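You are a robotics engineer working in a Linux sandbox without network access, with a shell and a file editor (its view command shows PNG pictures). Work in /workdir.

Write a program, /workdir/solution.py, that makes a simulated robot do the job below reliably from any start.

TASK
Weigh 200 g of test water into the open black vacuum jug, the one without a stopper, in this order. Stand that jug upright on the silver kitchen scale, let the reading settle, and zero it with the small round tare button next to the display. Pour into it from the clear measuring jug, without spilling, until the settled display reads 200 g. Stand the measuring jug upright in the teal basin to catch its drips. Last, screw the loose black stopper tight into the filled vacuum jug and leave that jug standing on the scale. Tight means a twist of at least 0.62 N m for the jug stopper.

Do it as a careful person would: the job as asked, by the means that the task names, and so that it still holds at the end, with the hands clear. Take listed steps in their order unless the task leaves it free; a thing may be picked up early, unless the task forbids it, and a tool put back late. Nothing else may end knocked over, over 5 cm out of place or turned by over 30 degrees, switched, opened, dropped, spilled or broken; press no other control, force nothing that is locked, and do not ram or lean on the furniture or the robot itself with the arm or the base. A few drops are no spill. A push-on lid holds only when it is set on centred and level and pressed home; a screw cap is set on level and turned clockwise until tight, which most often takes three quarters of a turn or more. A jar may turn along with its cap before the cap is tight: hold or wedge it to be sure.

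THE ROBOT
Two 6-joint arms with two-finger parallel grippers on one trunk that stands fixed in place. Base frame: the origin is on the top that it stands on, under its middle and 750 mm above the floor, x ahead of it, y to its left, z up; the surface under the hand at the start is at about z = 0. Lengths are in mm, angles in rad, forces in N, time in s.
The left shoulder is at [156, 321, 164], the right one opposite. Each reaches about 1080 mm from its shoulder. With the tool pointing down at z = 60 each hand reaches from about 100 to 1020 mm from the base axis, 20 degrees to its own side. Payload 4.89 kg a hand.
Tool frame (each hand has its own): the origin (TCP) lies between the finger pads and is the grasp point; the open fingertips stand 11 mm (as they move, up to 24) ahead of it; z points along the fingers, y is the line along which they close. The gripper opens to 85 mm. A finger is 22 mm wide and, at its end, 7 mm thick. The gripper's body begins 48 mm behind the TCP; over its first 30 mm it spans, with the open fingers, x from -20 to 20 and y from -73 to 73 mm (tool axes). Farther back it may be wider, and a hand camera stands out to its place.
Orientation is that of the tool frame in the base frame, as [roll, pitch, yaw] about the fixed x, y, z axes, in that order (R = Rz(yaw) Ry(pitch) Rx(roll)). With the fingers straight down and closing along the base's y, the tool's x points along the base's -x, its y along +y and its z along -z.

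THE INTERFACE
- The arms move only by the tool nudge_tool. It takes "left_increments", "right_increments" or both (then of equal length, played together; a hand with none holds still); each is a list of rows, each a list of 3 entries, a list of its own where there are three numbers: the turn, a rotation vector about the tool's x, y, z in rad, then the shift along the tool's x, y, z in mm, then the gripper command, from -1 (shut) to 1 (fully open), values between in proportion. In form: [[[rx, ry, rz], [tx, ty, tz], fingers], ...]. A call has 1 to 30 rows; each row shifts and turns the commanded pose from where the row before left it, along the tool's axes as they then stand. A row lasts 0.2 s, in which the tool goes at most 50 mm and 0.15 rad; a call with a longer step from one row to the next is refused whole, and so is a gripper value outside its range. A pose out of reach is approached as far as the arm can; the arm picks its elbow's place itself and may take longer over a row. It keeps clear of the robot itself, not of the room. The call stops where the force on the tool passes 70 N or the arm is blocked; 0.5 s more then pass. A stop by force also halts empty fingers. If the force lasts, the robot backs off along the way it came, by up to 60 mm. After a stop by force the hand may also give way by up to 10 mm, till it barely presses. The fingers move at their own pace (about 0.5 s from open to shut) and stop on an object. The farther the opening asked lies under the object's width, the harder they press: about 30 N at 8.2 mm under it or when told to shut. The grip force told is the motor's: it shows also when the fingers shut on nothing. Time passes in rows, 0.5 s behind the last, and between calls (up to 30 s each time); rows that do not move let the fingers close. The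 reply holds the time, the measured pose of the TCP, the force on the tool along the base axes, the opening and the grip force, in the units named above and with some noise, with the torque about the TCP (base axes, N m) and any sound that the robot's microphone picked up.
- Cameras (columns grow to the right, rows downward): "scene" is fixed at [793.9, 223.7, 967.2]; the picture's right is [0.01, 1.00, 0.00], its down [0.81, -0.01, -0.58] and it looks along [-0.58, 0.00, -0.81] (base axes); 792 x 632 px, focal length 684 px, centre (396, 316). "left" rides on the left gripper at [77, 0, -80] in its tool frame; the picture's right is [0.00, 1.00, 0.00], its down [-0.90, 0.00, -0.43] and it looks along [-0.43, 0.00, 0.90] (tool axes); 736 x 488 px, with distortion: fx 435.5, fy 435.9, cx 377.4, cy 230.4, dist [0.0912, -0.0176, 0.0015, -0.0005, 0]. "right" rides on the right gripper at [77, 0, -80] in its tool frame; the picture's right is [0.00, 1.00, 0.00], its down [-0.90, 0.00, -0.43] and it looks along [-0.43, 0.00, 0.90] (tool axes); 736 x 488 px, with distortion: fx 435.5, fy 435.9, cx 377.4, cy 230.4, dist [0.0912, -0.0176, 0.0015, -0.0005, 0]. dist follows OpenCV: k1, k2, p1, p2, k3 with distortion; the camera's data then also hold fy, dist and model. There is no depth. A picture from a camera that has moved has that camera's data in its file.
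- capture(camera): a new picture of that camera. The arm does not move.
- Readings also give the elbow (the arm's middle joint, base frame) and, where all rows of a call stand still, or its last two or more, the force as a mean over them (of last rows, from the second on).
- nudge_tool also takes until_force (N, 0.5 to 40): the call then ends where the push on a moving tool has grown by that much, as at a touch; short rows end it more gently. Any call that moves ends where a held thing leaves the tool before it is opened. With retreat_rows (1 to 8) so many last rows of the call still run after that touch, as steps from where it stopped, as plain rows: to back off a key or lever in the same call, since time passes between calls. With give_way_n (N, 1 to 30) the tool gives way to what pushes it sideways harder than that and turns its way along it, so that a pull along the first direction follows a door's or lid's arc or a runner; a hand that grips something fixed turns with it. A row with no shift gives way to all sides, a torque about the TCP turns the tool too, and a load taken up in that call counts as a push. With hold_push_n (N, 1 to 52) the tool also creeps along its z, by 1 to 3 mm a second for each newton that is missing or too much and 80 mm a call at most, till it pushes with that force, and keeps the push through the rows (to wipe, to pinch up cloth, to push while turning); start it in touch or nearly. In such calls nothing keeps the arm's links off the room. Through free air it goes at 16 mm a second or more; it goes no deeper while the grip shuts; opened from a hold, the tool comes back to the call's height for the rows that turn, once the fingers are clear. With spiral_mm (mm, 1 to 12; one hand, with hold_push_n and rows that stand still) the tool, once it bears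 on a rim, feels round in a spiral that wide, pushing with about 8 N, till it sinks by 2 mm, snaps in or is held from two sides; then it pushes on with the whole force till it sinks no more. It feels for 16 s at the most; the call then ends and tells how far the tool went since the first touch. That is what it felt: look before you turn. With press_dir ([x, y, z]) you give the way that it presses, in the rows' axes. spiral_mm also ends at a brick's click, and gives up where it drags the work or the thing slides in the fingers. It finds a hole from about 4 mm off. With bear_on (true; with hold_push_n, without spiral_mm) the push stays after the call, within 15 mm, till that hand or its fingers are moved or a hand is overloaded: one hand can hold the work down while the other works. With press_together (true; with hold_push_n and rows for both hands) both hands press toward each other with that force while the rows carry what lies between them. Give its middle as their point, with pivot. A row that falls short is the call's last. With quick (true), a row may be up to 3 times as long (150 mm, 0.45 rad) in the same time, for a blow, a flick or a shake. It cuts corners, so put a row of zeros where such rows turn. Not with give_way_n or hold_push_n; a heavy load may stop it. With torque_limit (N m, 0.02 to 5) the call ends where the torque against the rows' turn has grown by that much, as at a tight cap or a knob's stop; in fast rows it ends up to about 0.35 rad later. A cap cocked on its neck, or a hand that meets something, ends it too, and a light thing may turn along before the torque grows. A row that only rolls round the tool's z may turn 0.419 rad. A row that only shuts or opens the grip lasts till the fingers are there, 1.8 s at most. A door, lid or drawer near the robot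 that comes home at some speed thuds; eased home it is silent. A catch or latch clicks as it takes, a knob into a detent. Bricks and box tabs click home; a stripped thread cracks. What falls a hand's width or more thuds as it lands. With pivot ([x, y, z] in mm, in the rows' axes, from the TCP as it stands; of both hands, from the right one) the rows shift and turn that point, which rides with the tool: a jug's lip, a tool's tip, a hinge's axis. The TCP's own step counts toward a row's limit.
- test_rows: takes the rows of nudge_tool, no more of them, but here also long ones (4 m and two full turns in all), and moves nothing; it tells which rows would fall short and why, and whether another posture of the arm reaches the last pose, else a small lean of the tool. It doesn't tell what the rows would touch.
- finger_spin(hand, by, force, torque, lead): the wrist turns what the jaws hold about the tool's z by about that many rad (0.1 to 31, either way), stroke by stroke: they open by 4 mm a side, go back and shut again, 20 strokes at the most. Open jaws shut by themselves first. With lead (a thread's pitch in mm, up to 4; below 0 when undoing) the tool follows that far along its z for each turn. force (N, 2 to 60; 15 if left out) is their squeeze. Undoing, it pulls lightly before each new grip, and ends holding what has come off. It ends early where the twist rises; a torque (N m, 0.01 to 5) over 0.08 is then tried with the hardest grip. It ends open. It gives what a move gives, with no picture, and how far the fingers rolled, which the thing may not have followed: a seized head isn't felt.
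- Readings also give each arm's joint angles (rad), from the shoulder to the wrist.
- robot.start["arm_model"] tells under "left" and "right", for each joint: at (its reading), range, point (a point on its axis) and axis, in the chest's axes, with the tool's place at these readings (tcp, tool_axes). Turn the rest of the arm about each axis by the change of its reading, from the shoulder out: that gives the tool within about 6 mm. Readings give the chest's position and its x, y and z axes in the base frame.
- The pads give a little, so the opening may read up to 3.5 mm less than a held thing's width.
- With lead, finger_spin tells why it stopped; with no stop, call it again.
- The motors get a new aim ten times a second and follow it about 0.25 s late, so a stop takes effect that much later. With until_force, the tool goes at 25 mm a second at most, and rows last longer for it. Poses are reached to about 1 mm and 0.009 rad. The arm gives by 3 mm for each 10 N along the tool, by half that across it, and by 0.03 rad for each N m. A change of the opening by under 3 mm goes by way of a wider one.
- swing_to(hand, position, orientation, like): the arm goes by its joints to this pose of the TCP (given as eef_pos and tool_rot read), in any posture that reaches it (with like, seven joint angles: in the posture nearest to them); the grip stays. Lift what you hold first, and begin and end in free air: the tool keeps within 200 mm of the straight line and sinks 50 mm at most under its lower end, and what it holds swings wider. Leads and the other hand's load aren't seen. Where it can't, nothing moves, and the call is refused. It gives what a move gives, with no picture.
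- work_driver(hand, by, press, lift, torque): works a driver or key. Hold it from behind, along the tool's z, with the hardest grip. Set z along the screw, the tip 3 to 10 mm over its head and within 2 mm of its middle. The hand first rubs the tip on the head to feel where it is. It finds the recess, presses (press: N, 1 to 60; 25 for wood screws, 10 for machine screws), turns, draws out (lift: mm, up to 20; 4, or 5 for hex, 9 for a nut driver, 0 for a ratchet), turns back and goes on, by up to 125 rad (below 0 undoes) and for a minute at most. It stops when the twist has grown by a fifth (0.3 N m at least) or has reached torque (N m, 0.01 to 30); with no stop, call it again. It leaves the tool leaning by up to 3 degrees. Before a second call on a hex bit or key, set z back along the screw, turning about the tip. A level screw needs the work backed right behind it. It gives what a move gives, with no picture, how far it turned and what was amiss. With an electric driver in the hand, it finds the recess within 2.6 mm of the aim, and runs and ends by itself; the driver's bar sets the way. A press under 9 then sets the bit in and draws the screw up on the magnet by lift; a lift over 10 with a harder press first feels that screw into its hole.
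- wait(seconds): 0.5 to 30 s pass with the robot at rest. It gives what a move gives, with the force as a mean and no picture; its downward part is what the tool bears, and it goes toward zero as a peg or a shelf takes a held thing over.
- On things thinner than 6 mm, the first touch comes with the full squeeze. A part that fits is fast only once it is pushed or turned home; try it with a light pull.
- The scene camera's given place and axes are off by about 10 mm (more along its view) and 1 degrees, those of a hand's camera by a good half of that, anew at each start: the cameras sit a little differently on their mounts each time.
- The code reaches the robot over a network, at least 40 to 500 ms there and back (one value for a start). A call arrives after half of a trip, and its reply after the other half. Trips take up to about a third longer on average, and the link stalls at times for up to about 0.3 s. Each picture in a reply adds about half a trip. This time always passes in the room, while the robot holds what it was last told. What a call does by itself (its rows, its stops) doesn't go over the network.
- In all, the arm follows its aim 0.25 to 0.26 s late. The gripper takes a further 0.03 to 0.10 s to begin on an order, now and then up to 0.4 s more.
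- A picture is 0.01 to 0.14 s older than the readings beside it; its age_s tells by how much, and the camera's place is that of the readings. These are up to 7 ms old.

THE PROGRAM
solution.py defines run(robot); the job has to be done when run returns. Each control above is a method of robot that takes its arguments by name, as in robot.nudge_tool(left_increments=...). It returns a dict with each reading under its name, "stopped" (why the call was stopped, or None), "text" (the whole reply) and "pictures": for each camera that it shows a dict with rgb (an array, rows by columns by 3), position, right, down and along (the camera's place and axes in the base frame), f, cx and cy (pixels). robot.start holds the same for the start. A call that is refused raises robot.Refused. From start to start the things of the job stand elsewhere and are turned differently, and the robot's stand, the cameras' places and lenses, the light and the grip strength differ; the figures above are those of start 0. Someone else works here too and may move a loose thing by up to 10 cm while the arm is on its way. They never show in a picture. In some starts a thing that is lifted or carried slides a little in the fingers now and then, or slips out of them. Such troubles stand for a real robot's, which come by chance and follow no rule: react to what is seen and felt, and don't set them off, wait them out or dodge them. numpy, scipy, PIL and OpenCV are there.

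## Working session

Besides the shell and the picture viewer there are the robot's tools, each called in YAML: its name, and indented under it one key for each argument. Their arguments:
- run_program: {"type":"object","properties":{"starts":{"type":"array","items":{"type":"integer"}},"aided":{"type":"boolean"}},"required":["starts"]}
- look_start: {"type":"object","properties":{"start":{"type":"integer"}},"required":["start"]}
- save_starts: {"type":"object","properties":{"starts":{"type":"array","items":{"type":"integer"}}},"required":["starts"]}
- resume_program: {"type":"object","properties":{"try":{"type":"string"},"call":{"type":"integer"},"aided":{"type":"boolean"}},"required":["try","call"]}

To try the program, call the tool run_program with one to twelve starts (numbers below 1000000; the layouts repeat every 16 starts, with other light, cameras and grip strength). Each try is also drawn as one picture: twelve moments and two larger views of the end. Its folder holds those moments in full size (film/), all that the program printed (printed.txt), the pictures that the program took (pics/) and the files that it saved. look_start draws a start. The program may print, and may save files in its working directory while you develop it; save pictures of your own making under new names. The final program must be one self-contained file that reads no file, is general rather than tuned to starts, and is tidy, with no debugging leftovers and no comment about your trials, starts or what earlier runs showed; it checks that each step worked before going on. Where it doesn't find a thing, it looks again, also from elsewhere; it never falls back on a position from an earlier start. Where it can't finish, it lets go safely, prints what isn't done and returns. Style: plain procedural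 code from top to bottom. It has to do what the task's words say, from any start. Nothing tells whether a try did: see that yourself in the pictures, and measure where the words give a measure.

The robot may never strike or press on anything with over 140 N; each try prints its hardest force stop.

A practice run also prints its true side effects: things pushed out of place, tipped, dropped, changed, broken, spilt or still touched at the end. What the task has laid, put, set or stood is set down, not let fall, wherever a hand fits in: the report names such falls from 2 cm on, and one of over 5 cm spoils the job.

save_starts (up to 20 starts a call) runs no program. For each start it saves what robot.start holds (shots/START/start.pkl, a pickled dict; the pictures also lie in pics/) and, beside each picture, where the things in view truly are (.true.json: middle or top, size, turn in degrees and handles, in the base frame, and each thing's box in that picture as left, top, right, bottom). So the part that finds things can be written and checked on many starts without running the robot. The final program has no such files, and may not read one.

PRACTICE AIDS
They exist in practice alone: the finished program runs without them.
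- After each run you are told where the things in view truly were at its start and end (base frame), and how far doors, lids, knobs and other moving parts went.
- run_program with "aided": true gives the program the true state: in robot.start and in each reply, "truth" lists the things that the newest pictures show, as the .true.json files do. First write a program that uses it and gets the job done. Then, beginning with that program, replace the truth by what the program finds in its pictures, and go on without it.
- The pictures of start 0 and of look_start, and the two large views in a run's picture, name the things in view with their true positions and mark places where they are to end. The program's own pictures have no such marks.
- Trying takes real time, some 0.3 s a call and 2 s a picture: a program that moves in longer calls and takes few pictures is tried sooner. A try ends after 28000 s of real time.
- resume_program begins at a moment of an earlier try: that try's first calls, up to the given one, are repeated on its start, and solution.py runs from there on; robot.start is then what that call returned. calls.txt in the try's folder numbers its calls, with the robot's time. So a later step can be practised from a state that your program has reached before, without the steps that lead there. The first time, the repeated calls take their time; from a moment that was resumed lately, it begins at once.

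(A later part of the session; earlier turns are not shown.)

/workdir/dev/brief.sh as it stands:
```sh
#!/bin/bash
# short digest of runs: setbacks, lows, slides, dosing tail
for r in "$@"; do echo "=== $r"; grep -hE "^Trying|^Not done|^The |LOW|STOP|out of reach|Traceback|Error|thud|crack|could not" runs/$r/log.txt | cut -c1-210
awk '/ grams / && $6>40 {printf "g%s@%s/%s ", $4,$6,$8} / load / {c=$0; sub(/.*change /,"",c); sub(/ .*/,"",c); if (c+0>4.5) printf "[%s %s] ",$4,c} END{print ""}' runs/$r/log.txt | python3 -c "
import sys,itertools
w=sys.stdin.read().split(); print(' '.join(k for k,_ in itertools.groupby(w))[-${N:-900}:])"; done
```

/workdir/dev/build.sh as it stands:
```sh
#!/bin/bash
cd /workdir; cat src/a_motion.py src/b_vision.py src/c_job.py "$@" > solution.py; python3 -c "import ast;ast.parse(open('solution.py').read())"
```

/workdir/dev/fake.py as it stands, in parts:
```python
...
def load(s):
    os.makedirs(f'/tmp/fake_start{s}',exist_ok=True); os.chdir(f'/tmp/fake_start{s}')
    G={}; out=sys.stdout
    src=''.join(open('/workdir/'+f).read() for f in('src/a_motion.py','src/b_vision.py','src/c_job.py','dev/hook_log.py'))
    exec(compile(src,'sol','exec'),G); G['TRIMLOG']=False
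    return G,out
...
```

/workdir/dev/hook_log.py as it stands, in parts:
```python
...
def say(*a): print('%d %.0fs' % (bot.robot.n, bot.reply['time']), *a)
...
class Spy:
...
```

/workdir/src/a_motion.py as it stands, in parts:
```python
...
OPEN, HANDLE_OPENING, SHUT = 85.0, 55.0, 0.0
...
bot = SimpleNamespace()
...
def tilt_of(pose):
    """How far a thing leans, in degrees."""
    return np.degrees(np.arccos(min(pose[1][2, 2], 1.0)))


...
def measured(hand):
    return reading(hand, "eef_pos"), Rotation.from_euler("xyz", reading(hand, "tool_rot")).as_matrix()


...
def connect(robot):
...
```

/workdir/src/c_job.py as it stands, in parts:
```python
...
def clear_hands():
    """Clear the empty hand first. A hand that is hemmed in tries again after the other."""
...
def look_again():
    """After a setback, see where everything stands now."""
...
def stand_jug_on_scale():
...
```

run_program:
  starts: [37,54,49,40,76,79]
  aided: false

```text
start 37: the program ran to its end; ended at 745 s after 491 calls; force stops 0; side effects: none; picture: runs/023_start37/film.png
truly, at the start (base frame, mm): vacuum jug middle [247.0, 326.0, 100.0], turned 39.0 degrees; kitchen scale pan top [258.0, 69.0, 18.0], turned -90.0 degrees; kitchen scale tare button middle [173.0, 17.0, 19.0], slid to -0.0 (shut 0.0, open 2.0); measuring jug middle [424.0, -180.0, 73.0], turned 111.0 degrees; basin top [460.0, 49.0, 4.0], turned -90.0 degrees; tester head middle [537.0, 530.0, 394.0], slid to 0.0 (shut 0.0, open 107.0); red main switch middle [579.0, -452.0, 81.0], turned to 90.0 degrees (shut 0.0, open 90.0); rubber stamp middle [600.0, -271.0, 39.0], turned -90.0 degrees; green start button middle [579.0, -508.0, 75.0], slid to -0.0 (shut 0.0, open 4.0); jug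 base middle [240.0, -231.0, 90.0], turned 78.0 degrees; pressure screw middle [240.0, -231.0, 81.0], turned to -0.0 degrees (shut 0.0, open 180.0); ink pad middle [600.0, -161.0, 8.0], turned -90.0 degrees
truly, at the end (base frame, mm): vacuum jug middle [279.0, 73.0, 118.0], turned 179.0 degrees; kitchen scale tare button middle [173.0, 17.0, 19.0], slid to -0.0 (shut 0.0, open 2.0); measuring jug middle [461.0, 46.0, 77.0], turned -90.0 degrees; basin top [460.0, 49.0, 4.0], turned -90.0 degrees; jug stopper middle [260.0, 73.0, 219.0], turned -26.0 degrees; kitchen scale middle [240.0, 69.0, 9.0], turned -90.0 degrees
truly, parts that move: kitchen scale tare button slides from 0 (shut) to 2 (open) mm: -0 at the start, -0 to 1.6 on the way, -0 at the end; tester head slides from 0 (shut) to 107 (open) mm: 0 at the start, 0 to 0 on the way, 0 at the end; red main switch turns from 0 (shut) to 90 (open) degrees: 90 at the start, 90 to 90 on the way, 90 at the end; green start button slides from 0 (shut) to 4 (open) mm: -0 at the start, -0 to -0 on the way, -0 at the end; pressure screw turns from 0 (shut) to 180 (open) degrees: -0 at the start, -0 to -0 on the way, -0 at the end

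start 54: the program ran to its end; ended at 686 s after 443 calls; force stops 0; side effects: none; picture: runs/023_start54/film.png
truly, at the start (base frame, mm): vacuum jug middle [372.0, 324.0, 100.0], turned 23.0 degrees; kitchen scale pan top [258.0, 93.0, 18.0], turned -90.0 degrees; kitchen scale tare button middle [173.0, 41.0, 19.0], slid to -0.0 (shut 0.0, open 2.0); measuring jug middle [412.0, -194.0, 73.0], turned -97.0 degrees; basin top [460.0, 73.0, 4.0], turned -90.0 degrees; tester head middle [537.0, 580.0, 394.0], slid to 0.0 (shut 0.0, open 107.0); limit switch plunger middle [600.0, 525.0, 265.0], slid to -0.0 (shut 0.0, open 8.0); red main switch middle [579.0, -402.0, 81.0], turned to 90.0 degrees (shut 0.0, open 90.0); green start button middle [579.0, -458.0, 75.0], slid to -0.0 (shut 0.0, open 4.0); rubber stamp middle [600.0, -247.0, 39.0], turned -90.0 degrees; red stop button middle [579.0, -502.0, 75.0], slid to -0.0 (shut 0.0, open 4.0); jug base middle [240.0, -207.0, 90.0], turned 78.0 degrees
truly, at the end (base frame, mm): vacuum jug middle [279.0, 97.0, 118.0], turned -177.0 degrees; kitchen scale tare button middle [173.0, 41.0, 19.0], slid to -0.0 (shut 0.0, open 2.0); measuring jug middle [461.0, 69.0, 77.0], turned -90.0 degrees; basin top [460.0, 73.0, 4.0], turned -90.0 degrees; jug stopper middle [260.0, 96.0, 219.0], turned -21.0 degrees; kitchen scale middle [240.0, 93.0, 9.0], turned -90.0 degrees; red main switch middle [579.0, -402.0, 81.0], turned to 90.0 degrees (shut 0.0, open 90.0)
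truly, parts that move: kitchen scale tare button slides from 0 (shut) to 2 (open) mm: -0 at the start, -0 to 1.6 on the way, -0 at the end; tester head slides from 0 (shut) to 107 (open) mm: 0 at the start, 0 to 0 on the way, 0 at the end; limit switch plunger slides from 0 (shut) to 8 (open) mm: -0 at the start, -0 to -0 on the way, -0 at the end; red main switch turns from 0 (shut) to 90 (open) degrees: 90 at the start, 90 to 90 on the way, 90 at the end; green start button slides from 0 (shut) to 4 (open) mm: -0 at the start, -0 to -0 on the way, -0 at the end; red stop button slides from 0 (shut) to 4 (open) mm: -0 at the start, -0 to -0 on the way, -0 at the end; pressure screw turns from 0 (shut) to 180 (open) degrees: -0 at the start, -0 to -0 on the way, -0 at the end

start 49: the program ran to its end; ended at 696 s after 460 calls; force stops 0; side effects: none; picture: runs/023_start49/film.png
truly, at the start (base frame, mm): vacuum jug middle [245.0, 401.0, 100.0], turned -83.0 degrees; kitchen scale pan top [194.0, 200.0, 18.0], turned -90.0 degrees; kitchen scale tare button middle [109.0, 148.0, 19.0], slid to -0.0 (shut 0.0, open 2.0); measuring jug middle [356.0, -65.0, 73.0], turned -90.0 degrees; basin top [396.0, 180.0, 4.0], turned -90.0 degrees; tester head middle [537.0, 730.0, 394.0], slid to 0.0 (shut 0.0, open 107.0)
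truly, at the end (base frame, mm): vacuum jug middle [217.0, 205.0, 118.0], turned -180.0 degrees; kitchen scale tare button middle [109.0, 148.0, 19.0], slid to -0.0 (shut 0.0, open 2.0); measuring jug middle [398.0, 177.0, 77.0], turned -90.0 degrees; basin top [396.0, 180.0, 4.0], turned -90.0 degrees; jug stopper middle [198.0, 205.0, 219.0], turned -22.0 degrees; red main switch middle [579.0, -252.0, 81.0], turned to 90.0 degrees (shut 0.0, open 90.0); green start button middle [579.0, -308.0, 75.0], slid to -0.0 (shut 0.0, open 4.0); red stop button middle [579.0, -352.0, 75.0], slid to -0.0 (shut 0.0, open 4.0); kitchen scale middle [176.0, 200.0, 9.0], turned -90.0 degrees; belt speed dial middle [579.0, -408.0, 81.0], turned to 0.0 degrees (shut 0.0, open 90.0)
truly, parts that move: kitchen scale tare button slides from 0 (shut) to 2 (open) mm: -0 at the start, -0 to 1.5 on the way, -0 at the end; tester head slides from 0 (shut) to 107 (open) mm: 0 at the start, 0 to 0 on the way, 0 at the end; red main switch turns from 0 (shut) to 90 (open) degrees: 90 at the start, 90 to 90 on the way, 90 at the end; green start button slides from 0 (shut) to 4 (open) mm: -0 at the start, -0 to -0 on the way, -0 at the end; red stop button slides from 0 (shut) to 4 (open) mm: -0 at the start, -0 to -0 on the way, -0 at the end; belt speed dial turns from 0 (shut) to 90 (open) degrees: 0 at the start, 0 to 0 on the way, 0 at the end; pressure screw turns from 0 (shut) to 180 (open) degrees: -0 at the start, -0 to -0 on the way, -0 at the end; spray bottle trigger turns from 0 (shut) to 20 (open) degrees: -0 at the start, -0 to -0 on the way, -0 at the end

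start 40: the program ran to its end; ended at 829 s after 517 calls; force stops 0; side effects: none; picture: runs/023_start40/film.png
truly, at the start (base frame, mm): vacuum jug middle [284.0, 340.0, 100.0], turned 107.0 degrees; kitchen scale pan top [218.0, 50.0, 18.0], turned -90.0 degrees; kitchen scale tare button middle [133.0, -2.0, 19.0], slid to -0.0 (shut 0.0, open 2.0); measuring jug middle [380.0, -215.0, 73.0], turned -90.0 degrees; basin top [420.0, 30.0, 4.0], turned -90.0 degrees; tester head middle [537.0, 580.0, 394.0], slid to 0.0 (shut 0.0, open 107.0); limit switch plunger middle [600.0, 526.0, 265.0], slid to -0.0 (shut 0.0, open 8.0); red main switch middle [579.0, -402.0, 81.0], turned to 90.0 degrees (shut 0.0, open 90.0); green start button middle [579.0, -458.0, 75.0], slid to -0.0 (shut 0.0, open 4.0); rubber stamp middle [560.0, -290.0, 39.0], turned -90.0 degrees; red stop button middle [579.0, -502.0, 75.0], slid to -0.0 (shut 0.0, open 4.0); ink pad middle [560.0, -180.0, 8.0], turned -90.0 degrees
truly, at the end (base frame, mm): vacuum jug middle [236.0, 54.0, 118.0], turned 179.0 degrees; kitchen scale tare button middle [133.0, -2.0, 19.0], slid to -0.0 (shut 0.0, open 2.0); measuring jug middle [419.0, 25.0, 77.0], turned -92.0 degrees; basin top [420.0, 30.0, 4.0], turned -90.0 degrees; jug stopper middle [217.0, 54.0, 219.0], turned -24.0 degrees; kitchen scale middle [200.0, 50.0, 9.0], turned -90.0 degrees; red main switch middle [579.0, -402.0, 81.0], turned to 90.0 degrees (shut 0.0, open 90.0)
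truly, parts that move: kitchen scale tare button slides from 0 (shut) to 2 (open) mm: -0 at the start, -0 to 1.7 on the way, -0 at the end; tester head slides from 0 (shut) to 107 (open) mm: 0 at the start, 0 to 0 on the way, 0 at the end; limit switch plunger slides from 0 (shut) to 8 (open) mm: -0 at the start, -0 to -0 on the way, -0 at the end; red main switch turns from 0 (shut) to 90 (open) degrees: 90 at the start, 90 to 90 on the way, 90 at the end; green start button slides from 0 (shut) to 4 (open) mm: -0 at the start, -0 to -0 on the way, -0 at the end; red stop button slides from 0 (shut) to 4 (open) mm: -0 at the start, -0 to -0 on the way, -0 at the end; pressure screw turns from 0 (shut) to 180 (open) degrees: -0 at the start, -0 to -0 on the way, -0 at the end

start 76: the program ran to its end; ended at 635 s after 443 calls; force stops 0; side effects: none; picture: runs/023_start76/film.png
truly, at the start (base frame, mm): vacuum jug middle [324.0, 527.0, 100.0], turned -28.0 degrees; kitchen scale pan top [184.0, 200.0, 18.0], turned -90.0 degrees; kitchen scale tare button middle [99.0, 148.0, 19.0], slid to -0.0 (shut 0.0, open 2.0); measuring jug middle [346.0, -65.0, 73.0], turned -90.0 degrees; basin top [386.0, 180.0, 4.0], turned -90.0 degrees; tester head middle [537.0, 730.0, 394.0], slid to 0.0 (shut 0.0, open 107.0); yellow test button middle [414.0, 920.0, 95.0], slid to -0.0 (shut 0.0, open 4.0)
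truly, at the end (base frame, mm): vacuum jug middle [208.0, 207.0, 118.0], turned 178.0 degrees; kitchen scale tare button middle [99.0, 148.0, 19.0], slid to -0.0 (shut 0.0, open 2.0); measuring jug middle [387.0, 174.0, 77.0], turned -90.0 degrees; basin top [386.0, 180.0, 4.0], turned -90.0 degrees; jug stopper middle [189.0, 208.0, 218.0], turned -33.0 degrees; red main switch middle [579.0, -252.0, 81.0], turned to 90.0 degrees (shut 0.0, open 90.0); green start button middle [579.0, -308.0, 75.0], slid to -0.0 (shut 0.0, open 4.0); red stop button middle [579.0, -352.0, 75.0], slid to -0.0 (shut 0.0, open 4.0); kitchen scale middle [166.0, 200.0, 9.0], turned -90.0 degrees; belt speed dial middle [579.0, -408.0, 81.0], turned to 0.0 degrees (shut 0.0, open 90.0)
truly, parts that move: kitchen scale tare button slides from 0 (shut) to 2 (open) mm: -0 at the start, -0 to 1.5 on the way, -0 at the end; tester head slides from 0 (shut) to 107 (open) mm: 0 at the start, 0 to 0 on the way, 0 at the end; yellow test button slides from 0 (shut) to 4 (open) mm: -0 at the start, -0 to -0 on the way, -0 at the end; red main switch turns from 0 (shut) to 90 (open) degrees: 90 at the start, 90 to 90 on the way, 90 at the end; green start button slides from 0 (shut) to 4 (open) mm: -0 at the start, -0 to -0 on the way, -0 at the end; red stop button slides from 0 (shut) to 4 (open) mm: -0 at the start, -0 to -0 on the way, -0 at the end; belt speed dial turns from 0 (shut) to 90 (open) degrees: 0 at the start, 0 to 0 on the way, 0 at the end; pressure screw turns from 0 (shut) to 180 (open) degrees: -0 at the start, -0 to -0 on the way, -0 at the end

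start 79: the program ran to its end; ended at 821 s after 532 calls; force stops 0; side effects: none; picture: runs/023_start79/film.png
truly, at the start (base frame, mm): vacuum jug middle [329.0, 533.0, 100.0], turned -74.0 degrees; kitchen scale pan top [163.0, 200.0, 18.0], turned -90.0 degrees; kitchen scale tare button middle [78.0, 148.0, 19.0], slid to -0.0 (shut 0.0, open 2.0); measuring jug middle [325.0, -65.0, 73.0], turned -90.0 degrees; basin top [383.0, 220.0, 4.0], turned 92.0 degrees; tester head middle [537.0, 730.0, 394.0], slid to 0.0 (shut 0.0, open 107.0)
truly, at the end (base frame, mm): vacuum jug middle [184.0, 204.0, 118.0], turned -180.0 degrees; kitchen scale tare button middle [78.0, 148.0, 19.0], slid to -0.0 (shut 0.0, open 2.0); measuring jug middle [386.0, 215.0, 77.0], turned -90.0 degrees; basin top [383.0, 220.0, 4.0], turned 92.0 degrees; jug stopper middle [165.0, 204.0, 219.0], turned 66.0 degrees; red main switch middle [579.0, -252.0, 81.0], turned to 90.0 degrees (shut 0.0, open 90.0); green start button middle [579.0, -308.0, 75.0], slid to -0.0 (shut 0.0, open 4.0); red stop button middle [579.0, -352.0, 75.0], slid to -0.0 (shut 0.0, open 4.0); kitchen scale middle [145.0, 200.0, 9.0], turned -90.0 degrees; belt speed dial middle [579.0, -408.0, 81.0], turned to 0.0 degrees (shut 0.0, open 90.0)
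truly, parts that move: kitchen scale tare button slides from 0 (shut) to 2 (open) mm: -0 at the start, -0 to 1.6 on the way, -0 at the end; tester head slides from 0 (shut) to 107 (open) mm: 0 at the start, 0 to 0 on the way, 0 at the end; limit switch plunger slides from 0 (shut) to 8 (open) mm: -0 at the start, -0 to -0 on the way, -0 at the end; red main switch turns from 0 (shut) to 90 (open) degrees: 90 at the start, 90 to 90 on the way, 90 at the end; green start button slides from 0 (shut) to 4 (open) mm: -0 at the start, -0 to -0 on the way, -0 at the end; red stop button slides from 0 (shut) to 4 (open) mm: -0 at the start, -0 to -0 on the way, -0 at the end; belt speed dial turns from 0 (shut) to 90 (open) degrees: 0 at the start, 0 to 0 on the way, 0 at the end; pressure screw turns from 0 (shut) to 180 (open) degrees: -0 at the start, -0 to -0 on the way, -0 at the end
```

```bash
cd /workdir; N=420 dev/brief.sh 023_start37 023_start54 023_start49 023_start40 023_start76 023_start79 | grep -v "torque grew"; for s in 37 54 49 40 76 79; do echo $s; grep -E "load jug|weight left" runs/023_start$s/log.txt | cut -c1-150; done
```

```text
=== 023_start37
The job is done.
2.84 g186@62.84/62.84 g189@62.84/62.84 g190@62.84/62.84 g192@63.13/63.13 g188@63.13/63.13 g189@63.47/63.47 g192@63.47/63.47 g193@63.47/63.47 g194@63.47/63.47 g194@58.27/63.27 g195@58.27/63.27 g195@58.27/63.47 g196@58.27/63.72 g196@58.27/63.92 g196@58.27/64.17 g197@58.27/64.47 [measure 4.9-] g197@58.27/64.67 [measure 4.6-] g197@58.27/64.92 [measure 5.3-] g198@58.27/65.22 [measure 6.1] g199@58.27/63.01 g200@58.27/63.26
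=== 023_start54
The display reads 201 g.
The job is done.
36@61.00/61.00 g151@62.83/62.83 g164@62.83/62.83 g172@62.83/62.83 g177@62.83/62.83 g181@62.83/62.83 g184@62.83/62.83 g186@62.83/62.83 g188@62.83/62.83 g189@62.83/62.83 g191@63.14/63.14 g192@63.14/63.14 g188@63.14/63.14 g189@63.49/63.49 g190@63.49/63.49 g192@63.77/63.77 g194@63.77/63.77 g195@63.77/63.77 g197@63.77/63.77 g198@58.57/63.57 g198@58.57/63.82 g199@58.57/64.12 g199@58.57/64.37 g201@58.57/64.67 [measure 20.6]
=== 023_start49
The job is done.
1.04 g163@61.04/61.04 g168@61.04/61.04 g173@61.04/61.04 g175@61.04/61.04 g179@61.76/61.76 g185@61.76/61.76 g189@61.76/61.76 g191@61.76/61.76 g193@61.76/61.76 g194@61.76/61.76 g195@61.76/61.76 g196@61.76/61.76 g197@61.76/61.76 g194@56.56/61.56 g194@56.56/61.81 g195@56.56/62.11 [measure 4.6-] g197@56.56/62.31 [measure 4.8-] g197@56.56/62.31 g198@56.56/62.56 [measure 4.6-] g199@56.56/62.56 g200@56.56/62.81 [measure 5.7]
=== 023_start40
The job is done.
27 g181@62.27/62.27 g183@62.27/62.27 g185@62.27/62.27 g186@62.27/62.27 g184@62.67/62.67 g185@62.67/62.67 g188@63.10/63.10 g190@63.10/63.10 g192@63.10/63.10 g193@63.10/63.10 g194@63.10/63.10 g196@63.10/63.10 g197@63.10/63.10 g197@57.90/62.90 [measure 4.6-] g197@57.90/62.90 g197@57.90/63.15 g197@57.90/63.45 g197@57.90/63.80 g198@57.90/64.20 g198@57.90/64.45 g199@57.90/64.75 [measure 4.7-] g200@57.90/65.00 [measure 5.6]
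=== 023_start76
The job is done.
@59.50/59.50 g126@59.50/59.50 g141@61.61/61.61 g152@61.61/61.61 g158@61.61/61.61 g162@61.61/61.61 g165@61.61/61.61 g172@62.61/62.61 g178@62.61/62.61 g183@62.61/62.61 g187@62.61/62.61 g190@62.61/62.61 g192@62.61/62.61 g193@62.61/62.61 g194@62.61/62.61 g195@62.61/62.61 g191@62.61/62.61 g191@62.87/62.87 g191@63.13/63.13 g194@63.13/63.13 g197@63.13/63.13 g198@57.93/62.93 g198@57.93/63.18 g198@57.93/63.48 g200@57.93/63.83
=== 023_start79
The job is done.
 g192@62.33/62.33 g193@62.33/62.33 g194@62.33/62.33 g195@62.33/62.33 g196@62.33/62.33 g191@62.33/62.33 g191@62.59/62.59 g192@62.59/62.59 g193@62.59/62.59 g194@62.59/62.59 g194@57.39/62.39 g195@57.39/62.64 g195@57.39/62.84 g195@57.39/63.09 g195@57.39/63.39 g195@57.39/63.74 g197@57.39/64.14 g197@57.39/64.39 g198@57.39/64.69 g198@57.39/64.94 g198@57.39/65.24 g199@57.39/65.59 [measure 5.1-] g200@57.39/65.84 [measure 6.6]
37
72 140s weight left 4.63
78 151s load jug stand_jug_on_scale change 1.4- q 0.40 [ 0.   0.  -0.4] 0.4 w 78.0 
79 153s weight left 4.41
54
72 145s weight left 4.6
78 156s load jug stand_jug_on_scale change 2.9- q 0.34 [-0.   0.  -0.5] 0.7 w 77.6 
79 159s weight left 4.26
49
73 140s weight left 4.5
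78 148s load jug stand_jug_on_scale change 6.8- q 0.37 [-0.1  0.   5.3] 0.9 w 77.8 
79 151s weight left 4.43
40
74 152s weight left 4.56
79 160s load jug stand_jug_on_scale change 3.3- q 0.37 [0.  0.  0.3] 0.9 w 78.0 
80 164s weight left 4.54
76
74 141s weight left 4.7
80 152s load jug stand_jug_on_scale change 2.0- q 0.34 [0.  0.  0.8] -0.4 w 78.2 
81 154s weight left 4.66
79
78 151s weight left 4.5
83 159s load jug stand_jug_on_scale change 0.4- q 0.30 [ 0.   0.  -0.4] -0.0 w 78.4 
84 162s weight left 4.53
```

```bash
cd /workdir; python - <<'E'
import re,glob
for f in sorted(glob.glob('/workdir/runs/0[12][02378]_*/log.txt')):
    G=[(int(m[1]),int(m[2]),float(m[3])) for m in (re.search(r'(\d+)s grams (\d+) tilt ([\d.]+)',l) for l in open(f)) if m]
    G=[g for g in G if g[2]>15]
    if not G or max(g[1] for g in G)<150: continue
    t0=next(g[0] for g in G if g[1]>0)
    dips=[(b[0]-t0,a[1],b[1],b[0]-a[0]) for a,b in zip(G,G[1:]) if b[1]<a[1]]
    print(f.split('/')[-2],'first flow',t0,'dips',dips,'end',G[-1][0]-t0,G[-1][1])
E
tail -5 runs/022_start37/calls.txt | cut -c1-150; sed -n 76,80p runs/022_start37/calls.txt | cut -c1-200
```

```text
017_start17 first flow 326 dips [(50, 192, 189, 5)] end 1766 197
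017_start21 first flow 622 dips [(49, 166, 165, 7)] end 136 201
017_start24 first flow 379 dips [] end 72 200
017_start31 first flow 318 dips [(8, 7, 6, 4), (12, 6, 3, 4), (21, 7, 3, 5)] end 1137 194
018_start32 first flow 350 dips [(44, 193, 189, 2)] end 124 200
018_start35 first flow 387 dips [(35, 176, 175, 4)] end 154 200
018_start44 first flow 314 dips [(1, 120, 111, 1), (7, 542, 0, 2), (19, 613, 195, 2), (20, 195, 192, 1), (22, 192, 188, 2), (36, 203, 199, 2), (46, 205, 201, 2)] end 57 201
018_start46 first flow 557 dips [(43, 177, 175, 5)] end 285 200
020_start34 first flow 354 dips [(47, 196, 193, 2)] end 217 200
020_start39 first flow 416 dips [(55, 195, 191, 1)] end 154 200
020_start43 first flow 598 dips [(42, 186, 183, 3)] end 263 200
020_start45 first flow 373 dips [(42, 198, 194, 2)] end 160 200
022_start41 first flow 350 dips [(53, 196, 193, 2)] end 170 205
022_start42 first flow 393 dips [(47, 180, 178, 2)] end 157 200
022_start47 first flow 327 dips [(47, 195, 192, 3)] end 186 200
022_start52 first flow 360 dips [(35, 174, 172, 3)] end 197 200
022_start60 first flow 368 dips [(46, 197, 195, 2)] end 124 201
023_start37 first flow 330 dips [(38, 192, 188, 1)] end 199 200
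023_start40 first flow 394 dips [(47, 186, 184, 4)] end 196 200
023_start49 first flow 324 dips [(45, 197, 194, 3)] end 156 200
023_start54 first flow 341 dips [(40, 192, 188, 2)] end 132 201
023_start76 first flow 312 dips [(40, 195, 191, 1)] end 103 200
023_start79 first flow 340 dips [(43, 196, 191, 1)] end 251 200
388 734.6 s nudge_tool
389 735.7 s wait
390 736.8 s nudge_tool
391 736.9 s test_rows
392 743.6 s nudge_tool
76 155.2 s nudge_tool
77 157.3 s wait
78 163.0 s nudge_tool
79 164.1 s wait
80 165.2 s nudge_tool
```

save_starts:
  starts: [37]

```text
shots/37: start.pkl, pics/000_scene.true.json, pics/000_right.true.json, pics/000_left.true.json
```

```bash
cd /workdir; cat > dev/exp12.py <<'E'

# experiment: go on from the drop in 022_start37
def run(robot):
    spy = Spy(robot); now = robot.start
    spy.start = pickle.load(open('/workdir/shots/37/start.pkl', 'rb')); connect(spy); bot.reply = now
    for hand, f in (('left', 's064_l_confirm_jug'), ('right', 's019_r_overview_survey')):
        d = pickle.load(open('/workdir/runs/022_start37/s064_l_confirm_jug.pkl' if hand == 'left' else '/workdir/runs/022_start37/s092_r_overview_look_again.pkl', 'rb'))
        bot.correction[hand] = d['correction']; bot.places = d['believed']; bot.aim[hand] = measured(hand)
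    try:
        bot.opening['left'] = SHUT
        clear_hands()
        for k in range(3):
            try:
                look_again(); say('aslant', bot.aslant and tilt_of(bot.aslant)); stand_jug_on_scale(); say('OK'); break
            except Setback as e:
                say('SETBACK', e); clear_hands()
    except Exception: traceback.print_exc(file=sys.stdout)
    say('end')
E
dev/build.sh dev/hook_log.py dev/exp12.py
```

```text
(no output)
```

resume_program:
  try: "022_start37"
  call: 79
  aided: true

```text
start 37: the program ran to its end; ended at 541 s after 209 calls; force stops 0; side effects: none; picture: runs/025_start37/film.png
truly, at the start (base frame, mm): vacuum jug middle [247.0, 326.0, 100.0], turned 39.0 degrees; kitchen scale pan top [258.0, 69.0, 18.0], turned -90.0 degrees; kitchen scale tare button middle [173.0, 17.0, 19.0], slid to -0.0 (shut 0.0, open 2.0); measuring jug middle [424.0, -180.0, 73.0], turned 111.0 degrees; basin top [460.0, 49.0, 4.0], turned -90.0 degrees; tester head middle [537.0, 530.0, 394.0], slid to 0.0 (shut 0.0, open 107.0); red main switch middle [579.0, -452.0, 81.0], turned to 90.0 degrees (shut 0.0, open 90.0); rubber stamp middle [600.0, -271.0, 39.0], turned -90.0 degrees; green start button middle [579.0, -508.0, 75.0], slid to -0.0 (shut 0.0, open 4.0); jug base middle [240.0, -231.0, 90.0], turned 78.0 degrees; pressure screw middle [240.0, -231.0, 81.0], turned to -0.0 degrees (shut 0.0, open 180.0); ink pad middle [600.0, -161.0, 8.0], turned -90.0 degrees
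truly, at the end (base frame, mm): vacuum jug middle [277.0, 73.0, 118.0], turned -179.0 degrees; kitchen scale tare button middle [172.0, 17.0, 19.0], slid to -0.0 (shut 0.0, open 2.0); measuring jug middle [424.0, -180.0, 73.0], turned 111.0 degrees; basin top [460.0, 49.0, 4.0], turned -90.0 degrees; kitchen scale middle [240.0, 69.0, 9.0], turned -90.0 degrees; jug stopper middle [250.0, -91.0, 16.0], turned -90.0 degrees; plastic basin middle [460.0, 49.0, 28.0], turned -90.0 degrees; jug base middle [240.0, -231.0, 90.0], turned 78.0 degrees; pressure screw middle [240.0, -231.0, 81.0], turned to -0.0 degrees (shut 0.0, open 180.0); jug base middle [240.0, -231.0, 66.0], turned -88.0 degrees
truly, parts that move: kitchen scale tare button slides from 0 (shut) to 2 (open) mm: -0 at the start, -0 to -0 on the way, -0 at the end; tester head slides from 0 (shut) to 107 (open) mm: 0 at the start, 0 to 0 on the way, 0 at the end; red main switch turns from 0 (shut) to 90 (open) degrees: 90 at the start, 90 to 90 on the way, 90 at the end; green start button slides from 0 (shut) to 4 (open) mm: -0 at the start, -0 to -0 on the way, -0 at the end; pressure screw turns from 0 (shut) to 180 (open) degrees: -0 at the start, -0 to -0 on the way, -0 at the end; yellow test button slides from 0 (shut) to 4 (open) mm: -0 at the start, -0 to -0 on the way, -0 at the end
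```

```bash
cd /workdir && ls runs | tail -20 && cat runs/025_start37/printed.txt | head -50 && wc runs/025_start37/log.txt && head -c 9000 runs/025_start37/log.txt
```

```text
019_start38
020_start34
020_start39
020_start43
020_start45
021_start32
021_start38
022_start37
022_start41
022_start42
022_start47
022_start52
022_start60
023_start37
023_start40
023_start49
023_start54
023_start76
023_start79
025_start37
  45  708 4083 runs/025_start37/log.txt
48 242s place scale locate<look_again 8 130.0 [173.1  17.    0.   -0.1] q 0.57 err [ 1.1 -0.   0.  -0.1] 
48 242s place jug locate<look_again 8 130.0 [154.5 310.    0.   90.2] q 0.15 err [-104.9  125.8    9.   130.2] LOW
48 242s place jug locate<look_again 8 None [260.  207.4   0.  -41.1] q 0.32 err [ 0.6 23.2  9.  -1.1] 
48 242s place jug jug_footing<locate<look_again 8 30.0 [260.4 208.4  18.  -41.1] q 0.30 err [ 0.9 24.2 27.  -1.1] 
48 242s place measure locate<look_again 8 130.0 [ 429.1 -193.8    0.   110.9] q 0.44 err [-0.3  0.2  0.  -0.1] 
48 242s place basin locate<look_again 8 130.0 [460.7  49.1   0.    0. ] q 0.78 err [0.7 0.1 0.  0. ] 
48 242s place stopper locate<look_again 8 130.0 [250.4 -91.    0.    0. ] q 0.53 err [ 0.4 -0.   0.   0. ] 
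48 242s place stack locate<look_again 8 130.0 [ 241.4 -231.2    0.     0. ] q 0.62 err [ 1.4 -0.2  0.   0. ] 
48 242s aslant 14.783059689217643
57 281s place scale locate<find<stand_jug_on_scale 2 130.0 [171.9  16.7   0.   -0.1] q 0.63 err [-0.1 -0.3  0.  -0.1] 
65 291s place jug locate<find<stand_jug_on_scale 2 130.0 [262.  207.6   0.  -39.9] q 0.30 err [ 2.6 23.4  9.   0.1] 
65 291s place jug jug_footing<locate<find 2 30.0 [255.2 203.   18.  -33.4] q 0.25 err [-4.2 18.8 27.   6.6] LOW
79 322s shut left grip<stand_jug_on_scale 78.2 [0.4 1.5 2.1]
81 327s weight left 4.55
84 330s place scale locate<confirm<stand_jug_on_scale 1 15.0 [174.6  16.2   0.    0. ] q 0.71 err [ 2.6 -0.8  0.   0. ] 
86 332s load jug stand_jug_on_scale change 9.4- q 0.40 [-0.4  0.   1. ] 2.6 w 78.2 err [5.9 0.  1.8] tilt 0.2 true 4
87 335s weight left 4.52
95 343s touch left set_down<stand_jug_on_scale [261.7  71.2 227.9] short by [-0.23 -0.36 27.9 ] [-0.2 -0.3 -1.7]
99 347s place jug locate<confirm<stand_jug_on_scale 1 15.0 [250.   70.9  18.   -2.4] q 0.49 err [ 0.  -0.7  0.  -0.4] 
99 347s SETBACK the vacuum jug does not stand in the middle of the scale
145 422s place scale locate<look_again 8 130.0 [173.2  16.8   0.   -0.1] q 0.71 err [ 1.2 -0.2  0.  -0.1] 
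145 422s place jug locate<look_again 8 130.0 [251.6  71.4  18.   -3.2] q 0.41 err [ 1.6 -0.3  0.  -1.2] 
145 422s place jug jug_footing<locate<look_again 8 30.0 [250.6  60.7   0.   -1.9] q 0.25 err [  0.5 -11.  -18.    0.1] LOW
145 422s place measure locate<look_again 8 130.0 [ 429.1 -193.8    0.   110.9] q 0.44 err [-0.3  0.2  0.  -0.1] 
145 422s place basin locate<look_again 8 130.0 [460.8  49.    0.    0. ] q 0.76 err [0.8 0.  0.  0. ] 
145 422s place stopper locate<look_again 8 130.0 [250.4 -91.4   0.    0. ] q 0.46 err [ 0.4 -0.4  0.   0. ] 
145 422s place stack locate<look_again 8 130.0 [ 241.4 -231.3    0.     0. ] q 0.61 err [ 1.4 -0.3  0.   0. ] 
145 422s aslant None
154 462s place scale locate<find<stand_jug_on_scale 2 130.0 [171.9  16.6   0.   -0.1] q 0.70 err [-0.1 -0.4  0.  -0.1] 
162 472s place jug locate<find<stand_jug_on_scale 2 130.0 [250.1  71.3  18.   -1.1] q 0.48 err [ 0.1 -0.4  0.   0.9] 
162 472s place jug jug_footing<locate<find 2 30.0 [255.2  74.1   0.    0.1] q 0.32 err [  5.2   2.5 -18.    2.1] 
168 489s place jug locate<confirm<stand_jug_on_scale 1 15.0 [250.7  70.8  18.   -2.6] q 0.48 err [ 0.7 -0.8  0.  -0.6] 
179 502s shut left grip<stand_jug_on_scale 78.4 [ 0.4  1.4 -0.7]
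181 506s weight left 4.58
184 508s place scale locate<confirm<stand_jug_on_scale 1 15.0 [174.6  16.4   0.    0.2] q 0.75 err [ 2.6 -0.6  0.   0.2] 
186 510s load jug stand_jug_on_scale change 1.9- q 0.40 [0.  0.  0.6] -0.4 w 78.4 err [ 1.3 -0.5  1.1] tilt 0.4 true 0
187 513s weight left 4.7
194 521s touch left set_down<stand_jug_on_scale [262.   71.5 220. ] short by [-0.03  0.06 20.  ] [-0.7  0.3 -2.7]
198 525s place jug locate<confirm<stand_jug_on_scale 1 15.0 [257.4  72.2  18.    0.1] q 0.47 err [-0.6 -0.5  0.  -0.9] 
204 536s place scale locate<face_display<stand_jug_on_scale 1 130.0 [171.8  17.2   0.   -0.4] q 0.64 err [-0.2  0.2  0.  -0.4] 
205 536s grams 464 tilt 0.00 brink 47.00 real 0.00 ocr 
207 539s grams 464 tilt 0.00 brink 47.00 real 0.00 ocr 
209 541s grams 464 tilt 0.00 brink 47.00 real 0.00 ocr 
209 541s OK
209 541s end
```

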